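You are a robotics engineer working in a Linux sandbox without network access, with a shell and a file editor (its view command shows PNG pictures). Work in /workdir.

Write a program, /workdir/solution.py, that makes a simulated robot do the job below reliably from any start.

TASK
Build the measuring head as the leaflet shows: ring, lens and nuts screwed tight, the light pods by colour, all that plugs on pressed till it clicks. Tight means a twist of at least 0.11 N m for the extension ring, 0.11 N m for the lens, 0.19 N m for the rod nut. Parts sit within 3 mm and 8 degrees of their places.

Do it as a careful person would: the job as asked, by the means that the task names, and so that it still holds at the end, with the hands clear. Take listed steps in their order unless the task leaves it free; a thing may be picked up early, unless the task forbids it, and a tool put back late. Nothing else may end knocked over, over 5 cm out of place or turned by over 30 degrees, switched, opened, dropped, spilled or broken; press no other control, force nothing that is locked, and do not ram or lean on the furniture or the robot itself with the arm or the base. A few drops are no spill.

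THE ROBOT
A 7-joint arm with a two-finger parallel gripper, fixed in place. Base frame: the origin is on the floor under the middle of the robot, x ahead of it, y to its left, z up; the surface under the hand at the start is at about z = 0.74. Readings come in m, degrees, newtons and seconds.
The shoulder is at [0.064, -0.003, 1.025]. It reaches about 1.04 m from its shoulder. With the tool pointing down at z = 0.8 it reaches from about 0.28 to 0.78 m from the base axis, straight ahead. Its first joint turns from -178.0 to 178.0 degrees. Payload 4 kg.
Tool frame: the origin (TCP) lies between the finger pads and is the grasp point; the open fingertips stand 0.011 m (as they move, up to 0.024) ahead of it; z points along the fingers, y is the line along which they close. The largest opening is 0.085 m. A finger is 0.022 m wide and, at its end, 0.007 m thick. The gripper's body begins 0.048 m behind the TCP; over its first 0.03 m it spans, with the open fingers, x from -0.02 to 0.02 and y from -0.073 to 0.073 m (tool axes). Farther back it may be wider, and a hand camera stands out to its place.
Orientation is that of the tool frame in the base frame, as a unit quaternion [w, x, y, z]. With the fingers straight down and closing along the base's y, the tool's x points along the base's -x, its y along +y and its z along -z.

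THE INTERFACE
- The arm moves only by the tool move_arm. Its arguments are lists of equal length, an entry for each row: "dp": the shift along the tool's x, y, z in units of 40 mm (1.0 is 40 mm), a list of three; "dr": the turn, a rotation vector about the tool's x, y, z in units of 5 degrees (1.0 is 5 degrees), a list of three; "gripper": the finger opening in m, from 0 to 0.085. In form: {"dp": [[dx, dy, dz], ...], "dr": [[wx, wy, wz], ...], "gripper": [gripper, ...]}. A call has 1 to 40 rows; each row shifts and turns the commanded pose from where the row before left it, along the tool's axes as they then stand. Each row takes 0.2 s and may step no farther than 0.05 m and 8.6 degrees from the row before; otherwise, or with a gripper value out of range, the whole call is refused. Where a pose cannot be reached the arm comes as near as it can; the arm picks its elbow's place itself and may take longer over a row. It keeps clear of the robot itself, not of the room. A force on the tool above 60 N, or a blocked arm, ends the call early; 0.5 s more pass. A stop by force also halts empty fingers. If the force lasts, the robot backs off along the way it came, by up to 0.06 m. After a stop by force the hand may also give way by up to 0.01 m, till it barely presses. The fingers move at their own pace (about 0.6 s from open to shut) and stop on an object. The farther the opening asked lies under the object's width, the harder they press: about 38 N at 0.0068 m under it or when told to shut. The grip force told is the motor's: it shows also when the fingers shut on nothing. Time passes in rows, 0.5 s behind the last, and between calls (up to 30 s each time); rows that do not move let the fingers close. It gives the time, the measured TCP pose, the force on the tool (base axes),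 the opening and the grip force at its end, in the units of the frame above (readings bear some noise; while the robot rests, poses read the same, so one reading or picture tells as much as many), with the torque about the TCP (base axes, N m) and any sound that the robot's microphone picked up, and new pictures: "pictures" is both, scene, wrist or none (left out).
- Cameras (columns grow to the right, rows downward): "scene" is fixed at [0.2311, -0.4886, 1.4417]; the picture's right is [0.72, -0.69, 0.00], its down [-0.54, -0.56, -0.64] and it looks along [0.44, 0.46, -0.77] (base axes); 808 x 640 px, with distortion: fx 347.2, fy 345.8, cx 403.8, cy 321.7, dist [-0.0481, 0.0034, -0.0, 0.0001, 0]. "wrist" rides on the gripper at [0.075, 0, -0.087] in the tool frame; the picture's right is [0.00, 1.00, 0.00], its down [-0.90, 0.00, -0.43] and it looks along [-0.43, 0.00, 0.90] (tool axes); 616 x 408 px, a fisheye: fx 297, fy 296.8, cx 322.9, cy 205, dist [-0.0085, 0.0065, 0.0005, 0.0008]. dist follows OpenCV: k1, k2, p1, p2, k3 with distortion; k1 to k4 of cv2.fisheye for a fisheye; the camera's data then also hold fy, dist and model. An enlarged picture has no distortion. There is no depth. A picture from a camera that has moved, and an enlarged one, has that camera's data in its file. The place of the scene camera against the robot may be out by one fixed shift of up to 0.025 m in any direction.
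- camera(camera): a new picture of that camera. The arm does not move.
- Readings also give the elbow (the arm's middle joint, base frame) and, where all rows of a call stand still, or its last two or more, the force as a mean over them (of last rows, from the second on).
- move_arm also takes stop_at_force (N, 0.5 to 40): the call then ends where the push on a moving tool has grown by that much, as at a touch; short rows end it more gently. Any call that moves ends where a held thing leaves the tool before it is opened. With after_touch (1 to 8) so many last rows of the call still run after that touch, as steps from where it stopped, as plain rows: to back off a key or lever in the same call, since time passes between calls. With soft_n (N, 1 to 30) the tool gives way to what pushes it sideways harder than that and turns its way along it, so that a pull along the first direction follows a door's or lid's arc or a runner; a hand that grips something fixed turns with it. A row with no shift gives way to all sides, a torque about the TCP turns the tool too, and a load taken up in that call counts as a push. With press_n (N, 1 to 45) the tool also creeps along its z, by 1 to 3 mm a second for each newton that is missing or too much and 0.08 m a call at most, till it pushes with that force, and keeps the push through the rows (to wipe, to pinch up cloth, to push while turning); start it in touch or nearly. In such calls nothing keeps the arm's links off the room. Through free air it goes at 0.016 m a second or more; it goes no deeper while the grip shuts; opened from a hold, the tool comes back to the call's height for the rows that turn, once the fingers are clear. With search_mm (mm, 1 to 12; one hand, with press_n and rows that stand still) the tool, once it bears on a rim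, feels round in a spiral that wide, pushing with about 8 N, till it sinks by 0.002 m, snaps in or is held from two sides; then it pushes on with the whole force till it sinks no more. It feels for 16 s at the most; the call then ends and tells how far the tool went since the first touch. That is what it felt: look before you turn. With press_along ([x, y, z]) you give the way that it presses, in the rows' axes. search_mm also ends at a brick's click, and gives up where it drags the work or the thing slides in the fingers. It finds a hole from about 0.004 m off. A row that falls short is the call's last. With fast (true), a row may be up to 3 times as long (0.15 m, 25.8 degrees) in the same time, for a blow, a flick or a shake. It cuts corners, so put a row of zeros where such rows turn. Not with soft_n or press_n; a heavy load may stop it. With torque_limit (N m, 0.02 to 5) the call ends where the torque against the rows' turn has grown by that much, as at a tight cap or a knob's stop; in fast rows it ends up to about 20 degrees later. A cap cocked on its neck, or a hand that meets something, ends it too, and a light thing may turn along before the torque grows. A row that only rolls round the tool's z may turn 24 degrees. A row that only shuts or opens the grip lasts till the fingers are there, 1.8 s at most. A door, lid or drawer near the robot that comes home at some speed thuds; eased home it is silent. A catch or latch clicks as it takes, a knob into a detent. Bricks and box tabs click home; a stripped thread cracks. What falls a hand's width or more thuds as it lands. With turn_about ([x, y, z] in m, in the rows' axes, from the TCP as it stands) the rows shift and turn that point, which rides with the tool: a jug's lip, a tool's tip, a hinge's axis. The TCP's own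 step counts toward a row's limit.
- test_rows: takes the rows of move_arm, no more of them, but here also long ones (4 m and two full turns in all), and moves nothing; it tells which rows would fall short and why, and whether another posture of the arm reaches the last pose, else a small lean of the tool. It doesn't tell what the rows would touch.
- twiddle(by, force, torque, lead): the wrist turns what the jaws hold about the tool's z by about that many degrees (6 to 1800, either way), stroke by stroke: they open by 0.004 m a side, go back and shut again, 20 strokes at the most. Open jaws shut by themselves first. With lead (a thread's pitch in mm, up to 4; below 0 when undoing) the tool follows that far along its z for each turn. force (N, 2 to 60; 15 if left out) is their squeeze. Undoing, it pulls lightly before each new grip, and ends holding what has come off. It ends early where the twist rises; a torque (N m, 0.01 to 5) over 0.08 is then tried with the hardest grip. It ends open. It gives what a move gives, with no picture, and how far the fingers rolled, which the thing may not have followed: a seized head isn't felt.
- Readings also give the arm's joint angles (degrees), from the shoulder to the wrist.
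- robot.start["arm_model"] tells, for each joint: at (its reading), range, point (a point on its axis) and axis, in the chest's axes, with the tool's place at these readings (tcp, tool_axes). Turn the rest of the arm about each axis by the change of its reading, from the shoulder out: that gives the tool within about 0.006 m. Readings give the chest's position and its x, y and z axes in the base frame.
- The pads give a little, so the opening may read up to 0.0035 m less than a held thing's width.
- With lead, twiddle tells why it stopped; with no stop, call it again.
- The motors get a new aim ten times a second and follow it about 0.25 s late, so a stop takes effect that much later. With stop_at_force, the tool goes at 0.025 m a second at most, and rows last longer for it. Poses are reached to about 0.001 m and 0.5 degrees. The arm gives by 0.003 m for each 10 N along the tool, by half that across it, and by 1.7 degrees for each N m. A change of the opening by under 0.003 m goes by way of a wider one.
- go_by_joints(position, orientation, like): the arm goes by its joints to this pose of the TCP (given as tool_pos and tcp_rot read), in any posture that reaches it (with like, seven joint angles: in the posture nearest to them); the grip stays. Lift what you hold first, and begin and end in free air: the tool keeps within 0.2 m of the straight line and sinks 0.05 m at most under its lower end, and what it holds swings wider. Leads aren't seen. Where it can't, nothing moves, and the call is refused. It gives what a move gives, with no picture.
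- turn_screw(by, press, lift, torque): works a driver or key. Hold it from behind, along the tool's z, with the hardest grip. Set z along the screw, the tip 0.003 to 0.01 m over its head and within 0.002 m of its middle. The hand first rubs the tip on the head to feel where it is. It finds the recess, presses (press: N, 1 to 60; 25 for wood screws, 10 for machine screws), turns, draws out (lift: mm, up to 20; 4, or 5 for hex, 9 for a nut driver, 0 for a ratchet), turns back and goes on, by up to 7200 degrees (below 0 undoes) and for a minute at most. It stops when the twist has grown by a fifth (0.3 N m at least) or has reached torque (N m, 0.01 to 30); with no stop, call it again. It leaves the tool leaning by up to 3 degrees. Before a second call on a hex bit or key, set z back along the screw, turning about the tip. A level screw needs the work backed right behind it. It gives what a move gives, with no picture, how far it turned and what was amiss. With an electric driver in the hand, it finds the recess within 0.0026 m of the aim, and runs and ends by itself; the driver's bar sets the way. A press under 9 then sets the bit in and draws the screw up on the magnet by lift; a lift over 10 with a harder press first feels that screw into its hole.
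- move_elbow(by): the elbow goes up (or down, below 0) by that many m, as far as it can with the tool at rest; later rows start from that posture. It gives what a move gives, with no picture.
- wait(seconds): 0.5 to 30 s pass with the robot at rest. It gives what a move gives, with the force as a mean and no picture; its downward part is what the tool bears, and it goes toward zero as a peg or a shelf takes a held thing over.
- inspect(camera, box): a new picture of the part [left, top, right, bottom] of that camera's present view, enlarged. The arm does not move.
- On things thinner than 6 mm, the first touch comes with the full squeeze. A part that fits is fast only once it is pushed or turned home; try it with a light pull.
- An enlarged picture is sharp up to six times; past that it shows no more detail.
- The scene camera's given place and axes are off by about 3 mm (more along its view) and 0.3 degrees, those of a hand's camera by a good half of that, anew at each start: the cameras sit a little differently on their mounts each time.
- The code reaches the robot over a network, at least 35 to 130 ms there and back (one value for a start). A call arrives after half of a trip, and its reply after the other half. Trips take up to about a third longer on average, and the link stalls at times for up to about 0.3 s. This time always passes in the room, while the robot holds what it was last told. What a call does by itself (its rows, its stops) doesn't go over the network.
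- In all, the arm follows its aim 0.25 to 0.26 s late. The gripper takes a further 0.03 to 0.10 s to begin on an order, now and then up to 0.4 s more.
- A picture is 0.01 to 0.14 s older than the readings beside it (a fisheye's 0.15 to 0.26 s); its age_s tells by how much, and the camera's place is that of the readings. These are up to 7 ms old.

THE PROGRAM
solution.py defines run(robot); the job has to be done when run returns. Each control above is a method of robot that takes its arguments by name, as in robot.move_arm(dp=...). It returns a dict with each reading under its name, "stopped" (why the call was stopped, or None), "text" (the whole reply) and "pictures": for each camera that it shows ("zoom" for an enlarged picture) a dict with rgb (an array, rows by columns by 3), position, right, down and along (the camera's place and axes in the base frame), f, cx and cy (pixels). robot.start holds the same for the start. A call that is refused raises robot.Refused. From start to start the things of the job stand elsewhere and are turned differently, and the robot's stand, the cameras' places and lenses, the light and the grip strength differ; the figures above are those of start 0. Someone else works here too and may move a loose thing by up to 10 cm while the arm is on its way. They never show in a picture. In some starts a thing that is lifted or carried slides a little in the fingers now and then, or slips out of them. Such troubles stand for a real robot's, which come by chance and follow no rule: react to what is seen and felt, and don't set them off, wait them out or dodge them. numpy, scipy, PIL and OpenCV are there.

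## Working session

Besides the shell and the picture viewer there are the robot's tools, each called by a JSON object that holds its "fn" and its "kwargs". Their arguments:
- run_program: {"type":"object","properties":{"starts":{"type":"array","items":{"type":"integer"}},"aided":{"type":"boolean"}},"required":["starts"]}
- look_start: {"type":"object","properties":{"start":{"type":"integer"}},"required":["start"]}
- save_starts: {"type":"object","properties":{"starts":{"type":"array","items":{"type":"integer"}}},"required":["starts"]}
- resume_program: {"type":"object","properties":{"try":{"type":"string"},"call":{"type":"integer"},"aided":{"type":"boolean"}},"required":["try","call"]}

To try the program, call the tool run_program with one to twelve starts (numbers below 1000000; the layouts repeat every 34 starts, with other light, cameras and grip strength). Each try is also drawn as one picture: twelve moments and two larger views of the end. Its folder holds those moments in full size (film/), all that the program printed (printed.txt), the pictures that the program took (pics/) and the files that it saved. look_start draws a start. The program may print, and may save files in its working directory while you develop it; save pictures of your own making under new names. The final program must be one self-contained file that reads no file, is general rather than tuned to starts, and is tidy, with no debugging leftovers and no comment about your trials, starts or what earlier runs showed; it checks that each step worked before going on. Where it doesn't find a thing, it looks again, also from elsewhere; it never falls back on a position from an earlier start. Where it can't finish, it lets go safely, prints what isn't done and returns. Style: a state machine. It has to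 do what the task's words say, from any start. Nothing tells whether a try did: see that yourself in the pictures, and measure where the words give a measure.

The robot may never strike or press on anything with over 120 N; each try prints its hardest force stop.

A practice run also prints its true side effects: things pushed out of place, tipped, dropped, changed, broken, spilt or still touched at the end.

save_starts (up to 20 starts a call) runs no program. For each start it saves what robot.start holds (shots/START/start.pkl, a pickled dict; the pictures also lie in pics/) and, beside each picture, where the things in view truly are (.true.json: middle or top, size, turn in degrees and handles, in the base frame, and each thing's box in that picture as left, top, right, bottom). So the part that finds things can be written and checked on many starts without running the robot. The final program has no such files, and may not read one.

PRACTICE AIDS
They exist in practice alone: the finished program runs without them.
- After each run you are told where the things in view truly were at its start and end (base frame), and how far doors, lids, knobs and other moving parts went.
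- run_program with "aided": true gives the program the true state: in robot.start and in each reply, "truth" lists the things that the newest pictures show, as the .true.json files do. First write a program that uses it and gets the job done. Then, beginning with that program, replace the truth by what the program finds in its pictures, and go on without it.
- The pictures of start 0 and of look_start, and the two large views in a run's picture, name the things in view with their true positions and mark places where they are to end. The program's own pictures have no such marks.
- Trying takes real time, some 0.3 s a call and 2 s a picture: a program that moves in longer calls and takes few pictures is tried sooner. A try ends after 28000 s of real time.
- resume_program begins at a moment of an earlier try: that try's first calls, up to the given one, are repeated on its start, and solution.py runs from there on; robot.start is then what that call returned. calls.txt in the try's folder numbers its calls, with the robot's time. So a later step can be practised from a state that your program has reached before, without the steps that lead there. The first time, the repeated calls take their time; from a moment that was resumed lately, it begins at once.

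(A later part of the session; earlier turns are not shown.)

```bash
cd /workdir && ls && wc -l src/* && cat mk.sh
```

```text
b34.pkl
b35.pkl
b39.pkl
b42.pkl
b45.pkl
b48.pkl
b51.pkl
b55.pkl
b58.pkl
b63.pkl
b65.pkl
br.npy
c1.py
cov.py
d1.py
d2.py
d3.py
dev.py
devdrop.py
devlog.py
dims.pkl
dims.py
e17.py
e18.py
e19.py
edit1.py
edit10.py
edit11.py
edit12.py
edit13.py
edit14.py
edit15.py
edit16.py
edit2.py
edit3.py
edit4.py
edit5.py
edit6.py
edit7.py
edit8.py
edit9.py
fix.pkl
fuzz.py
fz.sh
geo.py
h1.py
h10.py
h11.py
h2.py
h3.py
h4.py
h5.py
h6.py
h7.py
h8.py
h9.py
lay.py
lg.sh
log.txt
m1.py
mk.sh
mock.py
mount2.npy
mount2.pkl
o1.txt
o2.txt
p1.py
p10.py
p11.py
p12.py
p13.py
p2.py
p3.py
p4.py
p5.py
p6.py
p7.py
p8.py
p9.py
pics
plates.pkl
r1.py
rec.py
runs
sheet.py
shots
solution.py
src
src_v1
src_v2
src_v3
src_v4
start0
t1.py
t10.py
t11.py
t12.py
t13.py
t14.py
t15.py
t2.py
t3.py
t4.py
t5.py
t6.py
t7.py
t8.py
t9.py
v
x1.py
x2.py
xlib.py
xm.py
   239 src/a_geometry.py
   124 src/b_parts.py
    83 src/c_hand.py
   218 src/d_vision.py
   306 src/e_search.py
   150 src/f_arm.py
   175 src/g_bench.py
   374 src/h_plan.py
   571 src/i_job.py
  2240 total
cat src/[a-i]_*.py "$@" > solution.py
```

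```bash
cd /workdir && cat devlog.py && cat mock.py
```

```text
# ================= DEV LOGGING (not part of the final program)
import time as _time, traceback as _tb
np.set_printoptions(suppress=True,precision=2,linewidth=220)
_L=open('log.txt','w'); _J=[None]; _N={'calls':0,'pics':0,'t':0.0,'truth':[]}
def log(*a): print('%5.0f c%-4d'%(_N['t'],_N['calls']),*a,file=_L,flush=True)
_NAMES={'camera':'camera','extension ring':'ring','lens':'lens','filter':'filter','line laser':'laser','light driver':'driver','spacer tube':'tube','rod nut':'nut','light pod':'pod','light bridge':'bridge'}
def _true(kind,point):
    c=[t for t in _N['truth'] if _NAMES.get(t['name'])==kind.split()[-1]]
    if not c: return ''
    t=min(c,key=lambda t:np.linalg.norm(np.array(t['centre'])*1000-point))
    return 'TRUE-EST %s tilt %s yaw %s'%(np.round(np.array(t['centre'])*1000-point,1),t['tilt'],t['yaw'])
_DROP=[0.0]; _RNG=np.random.default_rng(); _DONE=set(); _REC=[]
import pickle as _pk
def _inject(f,k):
    j=_J[0]
    if j.bench and j.bench.held and 'press_n' not in k and k['gripper'][0]==0 and len(j.bench.mounted) not in _DONE:
        for i,p in enumerate(k['dp']):
            dt=max(0.2,np.linalg.norm(p)*40/25 if 'stop_at_force' in k else 0)
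            near=gap(j.arm.pose@shift(*40*np.sum(k['dp'][:i+1],0)),j.steps[0][1])
            if _RNG.random()<dt*_DROP[0]*(12 if 12<near<110 else 1) and (i>1 or j.arm.pose[2,3]-j.task.tool[2,3]>12):
                _DONE.add(len(j.bench.mounted)); n=min(i+2,len(k['dp'])); w=min(0.085,(j.arm.width+9)/1000)
                f(**{**k,'dp':k['dp'][:n],'dr':k['dr'][:n],'gripper':[0.0]*i+[w]*(n-i)}); _N['calls']+=1
                r=dict(f(dp=[[0,0,0]],dr=[[0,0,0]],gripper=[0.0])); r['stopped']='INJECTED DROP'
                log('DROP',j.task.thing.kind,'at',(inverse(j.bench.plate)@shift(*np.array(r['tool_pos'])*1000))[:3,3].round())
                return r
    return f(**k)
def _truths(kind):
    b=_J[0].bench
    return [(np.round(apply(inverse(b.plate),np.array(t['centre'])*1000)).tolist(),t['tilt']) for t in _N['truth'] if _NAMES.get(t['name'])==kind.split()[-1]]
_look=Arm.look
def _look2(self,point,size):
    v=_look(self,point,size); j=_J[0]; b=j.bench
    if b: _REC.append(dict(pic=_N['pics'],call=_N['calls'],state=_N.get('state'),given=v.given,width=self.width,me=self.mount_error.copy(),point=point,sought=j.sought,truth=_N['truth'],plate=b.plate,tint=b.tint,leaflet=b.leaflet,rack=b.rack,
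        loose=[(t.kind,t.pose) for t in b.loose],mounted=[(t.kind,t.pose) for t in b.mounted],held=(b.held.kind,j.task.held,j.task.width) if b.held else None,goal=j.goal,kind=j.task.thing.kind if j.task else None))
    if b and _N.get('state')=='search': log('    truth pic%d'%_N['pics'],j.sought,_truths(j.sought))
    return v
Arm.look=_look2
class _Spy:
    def __init__(s,r): s._r=r; s.start=r.start; s.Refused=r.Refused
    def __getattr__(s,n):
        f=getattr(s._r,n)
        def g(**k):
            try: r=_inject(f,k) if n=='move_arm' and _DROP[0] else f(**k)
            except s.Refused as e: log('REFUSED',n,e); raise
            _N['calls']+=1; _N['t']=r.get('time',_N['t'])
            if r.get('truth'): _N['truth']=r['truth']
            if n=='inspect': _N['pics']+=1; return r
            o={a:b for a,b in k.items() if a not in('dp','dr','gripper','press_along','stop_at_force')}
            extra={a:b for a,b in r.items() if a not in ('text','time','tool_pos','tcp_rot','contact_force','wrist_torque','width','gripper_force','joint angles','elbow','chest position','chest axes','truth','pictures','arm_model',"joints allow a turn about the tool's z of",'stops so far','mean force') and b is not None}
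            if o or extra:
                j=_J[0]; d=''
                if j and j.goal is not None and j.task is not None:
                    d='off %s'%np.round(np.array(r['tool_pos'])*1000-(j.goal@inverse(j.task.held))[:3,3],1)
                log('   ',n,o,d,'F',r.get('mean force',r['contact_force']),'w %.1f'%(1000*r['width']),r['gripper_force'],extra or '')
            return r
        return g
def _wrap(name,show):
    f=globals()[name]
    def g(*a,**k):
        r=f(*a,**k)
        if _N.get('state')!='examine': log('   ',name,'pic%d'%_N['pics'],show(r,*a))
        return r
    globals()[name]=g
_wrap('calibrate',lambda r,p,v,m:(r[0][:3,3],round(yaw_of(r[0]),2),round(r[1],2),m))
_wrap('find_plate',lambda r,v:round(r[0],2)); _wrap('find_leaflet',lambda r,*a:round(r[0],2))
_wrap("measure_resting",lambda r,t,v,*o:'%s moved %s share %.2f %s'%(t.kind,(r[0]-t.pose)[:2,3],r[1],_true(t.kind,apply(r[0],middle_of(t.part.shape)))))
_wrap('measure_held',lambda r,s,h,v,w:'change %s turn %s share %.2f %s'%(apply(r[0],middle_of(s))-apply(h,middle_of(s)),rotation_vector(r[0]@inverse(h)),r[1],_true(_J[0].task.thing.kind,apply(v.tool@r[0],middle_of(s)))))
_wrap('measure_seated',lambda r,p,s,v:'off %s share %.2f %s'%((inverse(s)@r[0])[:3,3],r[1],_true(_J[0].task.thing.kind,apply(s,middle_of(p.shape)))))
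_wrap('pod_steps',lambda r,b,v:[(k,(inverse(b)@p)[:2,3].round()) for k,p in r])
def _method(cls,name,after):
    f=getattr(cls,name)
    def g(self,*a,**k):
        before=list(getattr(self,'loose',[])); r=f(self,*a,**k); after(self,before,*a); return r
    setattr(cls,name,g)
def _diff(b,before,*a):
    new=[t for t in b.loose if t not in before]; gone=[t for t in before if t not in b.loose]
    if new or gone: log('    pic%d'%_N['pics'],'new',[(t.kind,(inverse(b.plate)@t.pose)[:3,3].round().tolist(),round(lean_of(t.pose)),round(t.score,2)) for t in new],'gone',[(t.kind,round(t.score,2)) for t in gone],'missing',b.missing())
_method(Bench,'search',_diff)
def _ident(b,before,kind,point,views):
    new=[t for t in b.loose if t not in before]
    log('    identify pic%d'%_N['pics'],kind,'lead',apply(inverse(b.plate),point).round(),[(apply(inverse(b.plate),t.middle).round().tolist(),round(lean_of(t.pose)),_true(kind,t.middle)) for t in new] or ('REFUTED',_truths(kind)))
_method(Bench,'identify',_ident)
_f=Bench.forget
def _forget(b,t):
    if t.score<0.22: log('    FORGET pic%d'%_N['pics'],t.kind,round(t.score,2))
    _f(b,t)
Bench.forget=_forget
def _state(name):
    f=getattr(Job,name)
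    def g(self):
        t=self.task; d=''; _N['state']=name
        if name in('search','examine'): d=self.sought
        if name in("grasp","shove"): d='%s %s r%.0f az%.0f z%.0f roll%.0f tilt%.0f'%(t.thing.kind,getattr(t,'purpose','drag'),*polar(t.tool)[[1,0,2,3]],tilt_of(t.tool))
        if name in('insert','set_down'): d='%s roll%.0f tilt%.0f j%s'%(t.thing.kind,polar(self.arm.pose)[3],tilt_of(self.arm.pose),np.round(self.arm.joints).astype(int).tolist())
        if name not in('choose','approach','carry','screw','check') or self.effort>1: log(name.upper(),d,'e%d'%self.effort)
        try: return f(self)
        except Stopped as e: log('  STOPPED in',name,e,self.arm.pose[:3,3],self.arm.joints); raise
        except Exception: log('  EXCEPTION in',name,_tb.format_exc()); print('EXCEPTION in',name); raise
    g.__name__=name; setattr(Job,name,g)
for _n in 'survey take_stock choose search examine approach grasp draw_off shove carry set_down drop_off insert screw check push read_rings recover give_up finish'.split(): _state(_n)
def run(robot):
    t=_time.time(); _J[0]=Job(_Spy(robot))
    try: _J[0].run()
    except Exception: log(_tb.format_exc()); print('CRASH')
    _pk.dump(_REC,open('record.pkl','wb'))
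    log('END real %.0f s cpu %.0f pics %d'%(_time.time()-t,_time.process_time(),_N['pics']))
# kinematic smoke test of the state machine (vision stubbed)
import sys,pickle,os,numpy as np
os.makedirs('/tmp/mock',exist_ok=True); sys.path.insert(0,'/workdir'); os.chdir('/tmp/mock')
import solution as S
from solution import *
s=int(sys.argv[1]); PL=pickle.load(open('/workdir/plates.pkl','rb')); FX=pickle.load(open('/workdir/fix.pkl','rb'))
start=pickle.load(open(f'/workdir/shots/{s%34}/start.pkl','rb'))
class R:
    class Refused(Exception): pass
    def __init__(r):
        r.start=start; r.pose=Arm(r).pose; r.t=0; r.w=85; r.sq=0
    def reply(r,**k):
        x,y,z,w=Rotation.from_matrix(r.pose[:3,:3]).as_quat()
        return {'stopped':None,'time':r.t,'tool_pos':r.pose[:3,3]/1000,'tcp_rot':[w,x,y,z],'width':r.w/1000,'gripper_force':r.sq,'joint angles':[0,10,0,80,0,80,polar(r.pose)[3]],'contact_force':[0,0,0],**k}
    def move_arm(r,dp,dr,gripper,**o):
        import json; json.dumps([dp,dr,gripper,o]); J=S._J[0]; k={}
        assert len(dp)<=40
        for p,q in zip(dp,dr):
            assert np.linalg.norm(p)*40<=50 and np.linalg.norm(q)*5<=8.6
            r.pose=r.pose@nudge([*np.array(p)*40,*np.array(q)*5]); r.t+=max(0.2,np.linalg.norm(p)*40/25 if 'stop_at_force' in o else 0)
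        r.t+=0.6; g=gripper[-1]*1000
        r.w,r.sq=(J.task.width,37) if g==0 and isinstance(J.task,Grasp) else (g,0)
        if o.get('press_n',0)>2 and J.bench.held:
            r.pose[2,3]=(J.goal@inverse(J.task.held))[2,3]
            if o['press_n']>12 and (J.task.thing.kind!='camera'): k['heard']='snap'
        if o.get('press_n',0)>24 and not J.bench.held: k['heard']='snap'
        return r.reply(**k)
    def twiddle(r,**o):
        import json; json.dumps(o); r.w+=13; r.sq=0; r.t+=100; return r.reply(stopped='the twist rose to the torque')
    def inspect(r,camera,box):
        c=r.pose@MOUNT; return r.reply(pictures={'zoom':dict(rgb=np.full((60,60,3),99,np.uint8),f=60.,cx=30,cy=30,position=c[:3,3]/1000,right=c[:3,0],down=c[:3,1],along=c[:3,2])})
S.table_tint=lambda v:PL[s][1]; S.find_plate=lambda v:(1,PL[s][0]); S.find_leaflet=lambda v,p:(1,FX[s][0])
S.calibrate=lambda p,v,m:(p,1); S.measure_resting=lambda t,v:(t.pose,1); S.measure_held=lambda sh,h,v,w:(h,1); S.measure_seated=lambda p,s,v:(s,1)
S.pod_steps=lambda b,v:[(n+' pod',b@shift(x,y,10)) for n,(x,y) in zip(POD_COLOURS,POD_PINS)]
def search(b,v):
    if not b.loose and not b.mounted: b.rack=FX[s][1]; b.loose=[Thing(*t) for t in pickle.load(open(f'/workdir/b{s}.pkl','rb'))]
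Bench.search=search; Bench.refresh=lambda b,v:b.prepare(v)
S.run(R())
```

```bash
cd /workdir && cat src/i_job.py
```

```text
# ---------------------------------------------------------------- measuring from near by

def calibrate(plate, views, pad_view, opening, mount_error):
    """Fits the hand camera's error on its mount, and the plate's pose, to views of the plate from several sides and
    to one of the open pads. Gives the pose and the share of the edges that were found."""
    pads, marks = pad_shape(opening), corners_of(PLATE_FITTINGS[:4])
    pad_view.cover[:] = np.inf

    def miss(view, points, found, error):
        return (view.project(points, view.given @ nudge(error)) - view.project(found)).ravel() / view.scale(points[0])

    def errors(state):
        points, error = apply(plate @ standing(*state[:2], 0, state[2]), marks), state[3:]
        return np.concatenate([*(miss(view, points, apply(pose, marks), error) for view, pose in zip(views, plates)),
                               3 * miss(pad_view, *place(np.array([pad_view.tool, hand]), corners_of(pads)), error),
                               error / [4, 4, 4, 0.3, 0.3, 0.3]])

    for reach in (6, 2):
        plates = [fit(PLATE_FITTINGS, snap(PLATE_FITTINGS, plate, view, reach, 2), [view], [1, 1, 1, 0, 0, 1])[0]
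                  for view in views]
        hand = align(pads, pad_view.tool, [pad_view], [reach, reach, reach, 0, 0, 0])
        hand, pad_share = fit(pads, hand, [pad_view], [1, 1, 1, 0.3, 0, 0.3])
        state = least_squares(errors, np.zeros(9), loss="soft_l1", f_scale=0.5).x
        plate, mount_error[:] = plate @ standing(*state[:2], 0, state[2]), state[3:]
        for view in views + [pad_view]:
            view.pose = view.given @ nudge(mount_error)
    plate, share = fit(PLATE_FITTINGS, plate, views, [1, 1, 0, 0, 0, 0.5])
    return plate, min(share, pad_share)


def measure_held(shape, held, view, width):
    """A part's pose in the tool frame, as before or after a slide between the pads, and the share of its edges found."""
    pads, pose = view.tool @ shift(z=fingertip(width) - 8), view.tool @ held
    spread = [0.7, 0.3, 0.7, 0.4, 1.0, 0.4]
    best, share = fit(shape, pose, [view], spread, pads)
    for ranges in ([6, 0, 10, 0, 20, 0], [12, 0, 16, 0, 90, 0]):
        slid = align(shape, pose, [view], ranges, pads, max(1.0, radius_of(shape) / 40))
        slid, slid_share = fit(shape, align(shape, slid, [view], [1, 0, 1, 0, 3, 0], pads, 0.4), [view], spread, pads)
        if slid_share > 1.15 * share:
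            best, share = slid, slid_share
        if share > 0.5:
            break
    return inverse(view.tool) @ best, share


def measure_seated(part, seat, view):
    """The pose of a part on its seat or on the way down to it, and the share of its edges found."""
    pose = align(part.shape, seat @ shift(z=part.entry / 2), [view], [0, 0, part.entry / 2 + 1.5, 0, 0, 0])
    return fit(part.shape, pose, [view], [0.4, 0.4, 1, 0, 0, 0.5 * bool(part.period)])


def pod_steps(bridge, view):
    """For each pod the seat whose ring has its colour. Empty if the view leaves a doubt."""
    band = np.array([r * heading(angle) for r in (8, 9.2, 10.4) for angle in range(0, 360, 15)])
    suits = np.array([lookup(view.maps, view.project(apply(bridge, band + [x, y, 10]))).mean(0) for x, y in POD_PINS])
    suits = suits[:, [COLOURS.index(colour) for colour in POD_COLOURS.values()]].T / 255
    pins = linear_sum_assignment(suits, maximize=True)[1]
    if (suits[range(4), pins][1:] < 0.3).any():
        return []
    return [(name + " pod", bridge @ shift(*POD_PINS[pin], 10)) for name, pin in zip(POD_COLOURS, pins)]


# ---------------------------------------------------------------- the job

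SNUG = 0.08  # N m at which a part that is run down its thread has met its seat


class Job:
    """The state machine. Each state is a method that does its share of the work and returns the next state."""
    MOST_EFFORT = 32  # grasps and mishaps that one step of the leaflet may take

    def __init__(self, robot):
        self.arm = Arm(robot)
        self.bench = self.task = self.goal = self.unchecked = None
        self.sought = self.vantages = self.lead = None
        self.views, self.steps, self.unfound = [], [], set()
        self.effort, self.headroom = 0, 0.0
        self.fast = self.pushed = self.turned = False

    def run(self):
        state = self.survey
        while state:
            try:
                state = state() if self.effort <= self.MOST_EFFORT else self.give_up()
            except Stopped:
                state = self.recover
            except Exception as trouble:
                print("Trying anew after", repr(trouble))
                self.effort += 3
                state = self.recover

    # -- helpers

    def carried(self):
        load = [(hand_shape(round(max(self.arm.width, self.arm.grip))), np.eye(4))]
        return load + [(self.bench.held.part.shape, self.task.held)] if self.bench.held else load

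    def has_load(self):
        return self.arm.squeeze > 5 and self.arm.width > 9

    def holds(self):
        """Whether the part is between the pads the way that was planned."""
        return self.has_load() and -4.5 < self.arm.width - self.task.width < 3

    def rise(self, least=0, rest=0):
        """Goes straight up into free air, gently at first."""
        poses = Room(self.bench).way_up(self.arm.pose, self.carried(), least)
        self.arm.go(*poses[1:3], *poses[4:-1:3], *poses[3:][-1:], rest=rest)

    def travel(self, tool, least=0, opening=None):
        """Goes by a free way to a pose in free air, at least so far above the given one."""
        self.rise()
        if opening is not None:
            self.arm.grip = opening
        room, carried = Room(self.bench), self.carried()
        above = room.way_up(tool, carried, least)[-1]
        self.arm.go(*room.route(self.arm.station, above, carried, self.headroom), rest=CALM)

    def come_down(self, tool, rest=0):
        """Moves over a pose on the present level, and goes down to it with care."""
        over_it = within_reach(shift(z=max(0.0, self.arm.pose[2, 3] - tool[2, 3])) @ tool)
        if np.greater(apart(self.arm.pose, over_it), (2.5, 1.5)).any():
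            self.arm.go(over_it)
        self.arm.lower(tool, rest)

    def look_round(self, point, size=330):
        view = self.arm.look(point, size)
        if self.bench.held:
            self.bench.held.pose = view.tool @ self.task.held
        self.bench.refresh(view)
        return view

    def look_at(self, shape, pose):
        return self.arm.look(apply(pose, middle_of(shape)), 2 * radius_of(shape) + 45)

    def station_over(self, point, height, roll):
        return from_polar(azimuth(point), np.clip(radius(point), 340, 640), TABLE + height, roll)

    def let_go(self):
        """Eases the push and opens the fingers a little."""
        self.arm.press(1.5, rows=3)
        self.arm.set_grip(max(self.task.opening, self.arm.width + 2 * GAP))
        self.bench.held = None

    def lose(self):
        """Opens the fingers, and notes that the part has left them about here and has to be found again."""
        thing, self.bench.held = self.task.thing, None
        self.arm.set_grip(max(self.arm.grip, self.task.opening))
        thing.pose = self.arm.pose @ self.task.held
        self.bench.last_seen[thing.kind], self.bench.refuted = thing.middle, []
        self.bench.fallen.add(thing.kind)
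        self.unfound.discard(thing.kind)
        self.sought, self.vantages = thing.kind, None
        self.fast = self.pushed = self.turned = False

    def doubt(self, thing):
        """Gives up what is believed of a thing, so as to examine it."""
        self.bench.forget(thing)
        self.sought, self.lead = thing.kind, thing.middle
        return self.examine

    def on_thread(self):
        """Whether the held part may have taken on the thread of its seat."""
        part, pose = self.task.thing.part, self.arm.pose @ self.task.held
        return part.joint == "screw" and apart(pose, self.steps[0][1])[0] < part.entry + 8

    def measure_slide(self):
        """Measures how the part lies in the fingers. Tells how far it has slid and turned; endless if it is not seen."""
        task, shape, before = self.task, self.task.thing.part.shape, self.task.held
        view = self.bench.shade(self.look_at(shape, self.arm.pose @ before))
        if len(visible_edges(shape, view.tool @ before, view)[0]) < 30:
            return 0.0
        held, share = measure_held(shape, before, view, task.width)
        if share < 0.35:
            return np.inf
        task.held = held
        distance, angle = apart(before, held)
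        return max(distance, angle / 2.5)

    def leave_on_seat(self):
        self.unchecked, self.bench.held = self.task.thing, None
        self.unchecked.pose = self.goal
        self.bench.loose.append(self.unchecked)

    def choose_goal(self):
        """Settles where the held part goes: as planned or, if that cannot be done any more, onto the table."""
        task, part, room = self.task, self.task.thing.part, Room(self.bench, slack=0.8)
        spots = room.free_spots(part.shape, task.thing.middle, task.lane)
        purposes = ["mount", "stand", "lay"]
        purposes = purposes[purposes.index(task.purpose):]
        if task.purpose == "mount" and part.joint == "screw" and np.hypot(*task.held[:2, 3]) > 1.5:
            purposes.remove("mount")
        for purpose in purposes:
            kept = [[self.goal]] if self.goal is not None and purpose == task.purpose else []
            goal = best_goal(room, replace(task, purpose=purpose), kept + goals_for(part, purpose, self.steps[0][1], spots))
            if goal is not None:
                task.purpose, self.goal = purpose, goal
                return True
        return False

    # -- states

    def survey(self):
        """Sweeps the hand camera over the bench and finds the base plate and the leaflet."""
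        arm, self.views = self.arm, []
        arm.unfold()
        angles = np.arange(-56, 85, 28) + 9 * (self.effort % 3)
        for angle in angles[::-1] if azimuth(arm.pose[:3, 3]) > 14 else angles:
            arm.go(*curve(arm.station, [angle - 4, 520, 1060, 90, 0, 0]), rest=CALM)
            self.views += [arm.look(from_polar(angle, away, TABLE)[:3, 3], size) for away, size in ((400, 440), (740, 520))]
        tint = table_tint(self.views)
        for view in self.views:
            view.maps = colour_maps(view, tint)
        score, plate = find_plate(self.views)
        if score < 0.35:
            self.effort += 8
            return self.survey
        self.bench = Bench(plate, tint)
        self.bench.leaflet = find_leaflet(self.views, plate)[1]
        return self.take_stock

    def take_stock(self):
        """Measures the plate from near by, then finds the rack and the parts in the sweep's pictures."""
        arm, bench, near = self.arm, self.bench, []
        for height, roll in ((200, 90), (140, 0), (200, -90)):
            self.travel(self.station_over(bench.plate[:3, 3], height, roll))
            near += [arm.look(apply(bench.plate, [0, -12, 25]), size) for size in (260, 130)]
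            if roll == 0:
                pad_view = arm.look(apply(arm.pose, [0, 0, -5]), 130)
        bench.plate, share = calibrate(bench.plate, near, pad_view, arm.width, arm.mount_error)
        if share < 0.35:
            arm.mount_error[:], self.bench = 0, None
            self.effort += 8
            return self.survey
        for view in self.views:
            view.pose = view.given @ nudge(arm.mount_error)
        bench.search([bench.prepare(view) for view in self.views + near[::2]])
        self.views, self.steps, self.effort = [], [(kind, bench.plate @ seat) for kind, seat in STEPS], 0
        return self.choose

    def choose(self):
        """Decides what to take hold of next. Parts that are not accounted for are looked for first."""
        if self.unchecked:
            return self.check
        if not self.steps:
            return self.finish if len(self.bench.mounted) > len(STEPS) else self.read_rings
        kind, seat = self.steps[0]
        wanted = [missing for missing in self.bench.missing() if missing not in self.unfound]
        self.task, self.goal = None if wanted else next_task(self.bench, kind, seat), None
        if self.task:
            self.sought = self.vantages = None
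            return self.approach
        for thing in [] if wanted else [thing for thing in self.bench.loose if thing.kind == kind]:
            if not thing.examined:
                return self.doubt(thing)
            # What cannot be taken hold of may be a false find, so the search goes on elsewhere.
            self.bench.forget(thing)
            self.bench.refuted.append((kind, thing.middle))
            self.effort += 6
        if self.sought not in (wanted or [kind]):
            self.sought, self.vantages = (wanted or [kind])[0], None
        return self.search

    def search(self):
        """Looks from one more place: first where the part was last seen, then all over the bench."""
        bench, known = self.bench, list(self.bench.loose)
        if self.vantages is None:
            last = bench.last_seen.get(self.sought, bench.plate[:3, 3])
            grid = apply(bench.plate, [[x, y, 0] for x in range(-480, 481, 240) for y in (-130, 70, 270) if x or y < 200])
            points = [np.array([*last[:2], TABLE]), *sorted(grid, key=lambda point: np.linalg.norm(point - last))]
            self.vantages = [(points[0], -90), *((point, roll) for roll in (90, -90) for point in points)]
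        if not self.vantages:
            again = self.sought in self.unfound
            self.unfound.add(self.sought)
            self.sought, bench.refuted = None, []
            return self.give_up if again else self.choose
        point, roll = self.vantages.pop(0)
        self.travel(self.station_over(point, 220, roll))
        view = self.look_round(point, 400)
        found = [thing for thing in bench.loose if thing not in known and thing.kind == self.sought]
        if found and self.sought in bench.fallen:
            return self.doubt(found[0])
        self.lead = bench.lead(self.sought, view) if self.sought in bench.missing() else None
        return self.choose if self.lead is None else self.examine

    def examine(self):
        """Looks from three sides at a place where the sought part may lie askew or on top of something."""
        bench, views = self.bench, []
        for roll in np.copysign(90, self.arm.station[3]) * np.array([1, 0, -1]):
            self.travel(self.station_over(self.lead, self.lead[2] - TABLE + 110, roll))
            views.append(bench.prepare(self.arm.look(self.lead, 2 * radius_of(PARTS[self.sought].shape) + 100)))
            for thing in bench.loose:
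                views[-1].blind(thing.part.shape, thing.pose)
        bench.identify(self.sought, self.lead, views)
        return self.choose

    def approach(self):
        """Goes over the thing, and looks whether it and its neighbours are still where they were."""
        self.effort += 1
        thing = self.task.thing
        self.travel(self.task.tool, 70, self.task.opening)
        self.look_round(thing.middle)
        self.task = next_task(self.bench, *self.steps[0])
        if not self.task or self.task.thing is not thing:
            return self.choose
        if np.greater(apart(shift(z=self.arm.pose[2, 3] - self.task.tool[2, 3]) @ self.task.tool, self.arm.pose), (8, 6)).any():
            self.travel(self.task.tool, 0, self.task.opening)
        self.arm.grip = self.task.opening
        return self.shove if isinstance(self.task, Shove) else self.grasp

    def grasp(self):
        """Measures the part from just above, and closes the fingers on it."""
        arm, bench, task, thing = self.arm, self.bench, self.task, self.task.thing
        shape = thing.part.shape
        above = shift(z=highest(shape, thing.pose) + 10 - lowest(hand_shape(round(task.opening))[:2], task.tool))
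        self.come_down(above @ task.tool, rest=CALM)
        pose, share = measure_resting(thing, bench.prepare(self.look_at(shape, thing.pose)))
        if share < (0.35 if thing.examined else 0.5):
            return self.doubt(thing)
        tool, thing.pose = pose @ inverse(thing.pose) @ task.tool, pose
        arm.settle(above @ tool, 1.5)
        arm.lower(tool)
        arm.settle(tool, 0.5 if thing.part.joint == "screw" else 1.0)
        arm.set_grip(0)
        bench.forget(thing)
        if not (self.has_load() if task.purpose == "pluck" else self.holds()):
            if thing.examined and not self.has_load():
                bench.refuted.append((thing.kind, thing.middle))
            arm.set_grip(task.opening)
            return self.choose
        x, _, z = apply(inverse(arm.pose), thing.middle) - apply(task.held, middle_of(shape))
        bench.held, task.held = thing, shift(x, 0, z) @ task.held
        return self.draw_off if self.on_thread() else self.carry

    def draw_off(self):
        """Lifts a part off its seat without tugging. If the thread has taken, the part is screwed home where it is;
        if that has failed before, it is unscrewed."""
        arm, part = self.arm, self.task.thing.part
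        for _ in range(5):
            height = arm.pose[2, 3]
            arm.press(-3.5, rows=8)
            if arm.pose[2, 3] > height + part.entry + 3 or not self.has_load():
                self.turned = False
                return self.carry
            if not self.turned and self.task.purpose == "mount":
                self.goal = self.steps[0][1]
                return self.screw
            arm.twiddle(-1800, part.twist + 0.25, -part.lead)
            arm.set_grip(0)
        self.let_go()
        self.lose()
        return self.choose

    def shove(self):
        """Sets the shut fingers down in the bridge's middle hole or behind a part, and moves it along the table."""
        arm, task = self.arm, self.task
        along = task.way / np.linalg.norm(task.way)
        self.come_down(task.tool)
        arm.move(shift(*task.way) @ task.tool, step=20, stop_at_force=15)
        task.thing.pose = shift(*along * max(0.0, (arm.pose - task.tool)[:3, 3] @ along - PLAY)) @ task.thing.pose
        arm.go(shift(*-6 * along) @ arm.pose, step=5)
        self.rise(90, rest=CALM)
        self.look_round(task.thing.middle)
        return self.choose

    def carry(self):
        """Brings the held part over its goal, and measures how it lies in the fingers."""
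        task, part = self.task, self.task.thing.part
        if task.purpose == "pluck" or not self.choose_goal():
            return self.drop_off
        goal = self.goal
        self.travel(goal @ inverse(task.held), 12 + part.entry * (task.purpose == "mount"))
        if not self.holds():
            return self.recover
        slide = self.measure_slide()
        if np.isinf(slide):
            return self.drop_off
        self.look_round(goal[:3, 3])
        if not self.choose_goal() or self.goal is not goal or slide > 3:
            self.effort += 1
            return self.carry
        return self.insert if task.purpose == "mount" else self.set_down

    def set_down(self):
        """Sets the held part on the table. If something is in the way there, another spot is taken."""
        thing, tool = self.task.thing, self.goal @ inverse(self.task.held)
        try:
            self.come_down(shift(z=4) @ tool)
        except Stopped:
            if self.arm.pose[2, 3] > tool[2, 3] + 8:
                self.task.lane, self.goal = (*self.task.lane, apply(self.goal, skin_of(thing.part.shape))), None
                return self.recover
        self.arm.press(4, rows=6)
        thing.pose = shift(*(self.arm.pose - tool)[:2, 3]) @ self.goal
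        self.let_go()
        self.bench.loose.append(thing)
        self.rise(70, rest=CALM)
        self.look_round(thing.middle)
        return self.choose

    def drop_off(self):
        """Puts a part that hangs askew down on a free spot, however it may come to lie."""
        self.effort += 1
        self.lay_down_anyhow()
        return self.choose

    def lay_down_anyhow(self):
        self.arm.move(rest=3)
        if self.has_load():
            spot = Room(self.bench).free_spots(self.task.thing.part.shape, self.arm.pose[:3, 3])[0]
            tool = self.station_over(spot, 0, 0)
            tool = shift(z=TABLE - min(lowest(shape, tool @ pose) for shape, pose in self.carried())) @ tool
            self.travel(tool)
            self.arm.move(shift(z=3) @ tool, step=20, stop_at_force=4)
            self.arm.press(3, rows=6)
            self.let_go()
        self.lose()

    def insert(self):
        """Sets the held part onto its seat, feeling for the way in where it has to."""
        arm, part = self.arm, self.task.thing.part
        tool = self.goal @ inverse(self.task.held)
        entry = shift(z=part.entry + 2) @ tool
        self.come_down(shift(z=1) @ entry)
        arm.settle(entry, 0.45, 0.3 if part.period == 360 else 0.8)
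        if not self.holds() or self.measure_slide() > 1:
            return self.recover
        firm = min(0.6 * arm.squeeze, 25) if part.joint == "plug" else 10
        arm.clicked = self.fast = self.pushed = False
        if part.joint == "screw":
            return self.screw
        if part.joint == "slide":
            arm.move(shift(z=2) @ tool, step=20, stop_at_force=5)
        for force, options in ((0.4 * firm, {}), (0.7 * firm, {}), (firm, {"search_mm": 3}), (firm, {})):
            if not self.holds():
                return self.recover
            arm.press(force, **options)
            self.fast = arm.clicked if part.joint == "plug" else arm.pose[2, 3] < tool[2, 3] + 1.5
            if self.fast:
                break
        self.task.tries += 1
        stuck = not self.fast and self.holds() and arm.pose[2, 3] > tool[2, 3] + 2.5
        if stuck and (part.joint == "slide" or self.task.tries < 2):
            arm.press(1.5, rows=3)
            self.effort += 1
            return self.carry
        self.let_go()
        self.leave_on_seat()
        return self.check

    def screw(self):
        """Runs the part down its thread till it meets its seat."""
        part = self.task.thing.part
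        self.arm.press(5, rows=8)
        self.leave_on_seat()
        self.fast, self.turned = False, True
        for _ in range(int(part.entry / part.lead / 2.5) + 2):
            stopped = self.arm.twiddle(1800, SNUG, part.lead)
            if stopped:
                return self.tighten if "torque" in stopped else self.check
        return self.check

    def tighten(self):
        """Twists the part well over what counts as tight, or as far over as the grip allows.

        Each try begins in the middle of the wrist's range, so that the wrist stays clear of its stops."""
        seat, height = self.goal[:3, 3], (self.goal @ inverse(self.task.held))[2, 3]
        tool = from_polar(azimuth(seat), radius(seat), height + 1, 30)
        for spare in (0.09, 0.09, 0.06, 0.04):
            self.arm.go(*curve(self.arm.station, polar(tool)))
            self.arm.settle(tool, 0.8)
            self.fast = self.arm.twist(self.task.thing.part.twist + spare)
            if self.fast:
                break
        return self.check

    def check(self):
        """Looks whether the part sits on its seat. If so, and if it clicked or came tight, the step is done."""
        bench, thing, part = self.bench, self.unchecked, self.unchecked.part
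        self.rise(30, rest=CALM)
        bench.forget(thing)
        self.unchecked = None
        thing.pose, share = measure_seated(part, self.goal, bench.prepare(self.look_at(part.shape, self.goal)))
        home = share > 0.35 and abs(thing.pose[2, 3] - self.goal[2, 3]) < 2
        if (home and (self.fast or part.joint == "slide")) or (self.fast and part.joint == "plug"):
            thing.pose = self.goal
            bench.mounted.append(thing)
            self.steps.pop(0)
            self.effort, self.headroom, self.turned, bench.refuted = 0, 0.0, False, []
        elif share > 0.35 and part.joint == "plug" and not self.pushed:
            return self.push
        elif share > 0.35:
            if thing.kind == "filter" and thing.kind in bench.fallen:
                # A filter looks the same both ways up, but plugs on only one way.
                thing.pose = thing.pose @ shift(z=part.body.z1) @ UPSIDE_DOWN
            bench.loose.append(thing)
        return self.choose

    def push(self):
        """Presses a part that has not clicked yet with the fingertips."""
        arm, thing = self.arm, self.task.thing
        tool = self.goal @ shift(z=thing.pose[2, 3] - self.goal[2, 3]) @ inverse(self.task.held)
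        arm.set_grip(self.task.width - 9)
        above = shift(z=highest(thing.part.shape, thing.pose) + 4 - lowest(hand_shape(round(arm.grip))[:2], tool))
        arm.clicked, self.pushed = False, True
        self.leave_on_seat()
        self.come_down(above @ tool)
        for force in (10, 25, 40):
            if not arm.clicked:
                arm.press(force)
        arm.press(1.5, rows=3)
        self.fast = arm.clicked
        return self.check

    def read_rings(self):
        """Measures the bridge as the nuts have clamped it, and reads which pod goes where."""
        bridge = next(thing for thing in self.bench.mounted if thing.kind == "bridge")
        self.travel(self.station_over(bridge.middle, 170 + 20 * (self.effort % 4), (90, -90, 0)[self.effort % 3]))
        view = self.arm.look(bridge.middle, 220)
        view.maps = colour_maps(view, self.bench.tint)
        for thing in self.bench.mounted:
            if thing.kind == "nut":
                view.blind(thing.part.shape, thing.pose)
        pose, share = measure_resting(bridge, view)
        self.steps = pod_steps(pose, view) if share > 0.35 else []
        self.effort = 0 if self.steps else self.effort + 1
        return self.choose

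    def recover(self):
        """After a bump or a slip: sees what is still in the fingers, and goes on from higher up."""
        self.effort += 1
        if not self.steps:
            return self.choose if self.bench and self.bench.mounted else self.survey
        self.arm.move(rest=3)
        if self.bench.held and not self.has_load():
            self.lose()
            if self.goal is not None and self.task.purpose == "mount" and gap(self.task.thing.pose, self.goal) < 10:
                self.leave_on_seat()
            return self.choose
        if self.bench.held and self.on_thread():
            return self.draw_off
        self.headroom += 30
        self.rise(30)
        if not self.bench.held:
            return self.choose
        self.task.mishaps += 1
        return self.carry if self.holds() and self.task.mishaps < 4 else self.drop_off

    def give_up(self):
        """Puts down what is held, stands clear and tells what is left."""
        try:
            if self.bench and self.bench.held:
                self.lay_down_anyhow()
            if self.bench:
                self.rise(100)
        except Exception as trouble:
            print("Could not stand clear:", repr(trouble))
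        kinds = [kind for kind, part in PARTS.items() for _ in range(part.count)]
        for thing in self.bench.mounted if self.bench else ():
            kinds.remove(thing.kind)
        print("Not done:", ", ".join(kinds) or "standing clear")

    def finish(self):
        self.rise(100)
        print("The measuring head is built.")


def run(robot):
    Job(robot).run()
```

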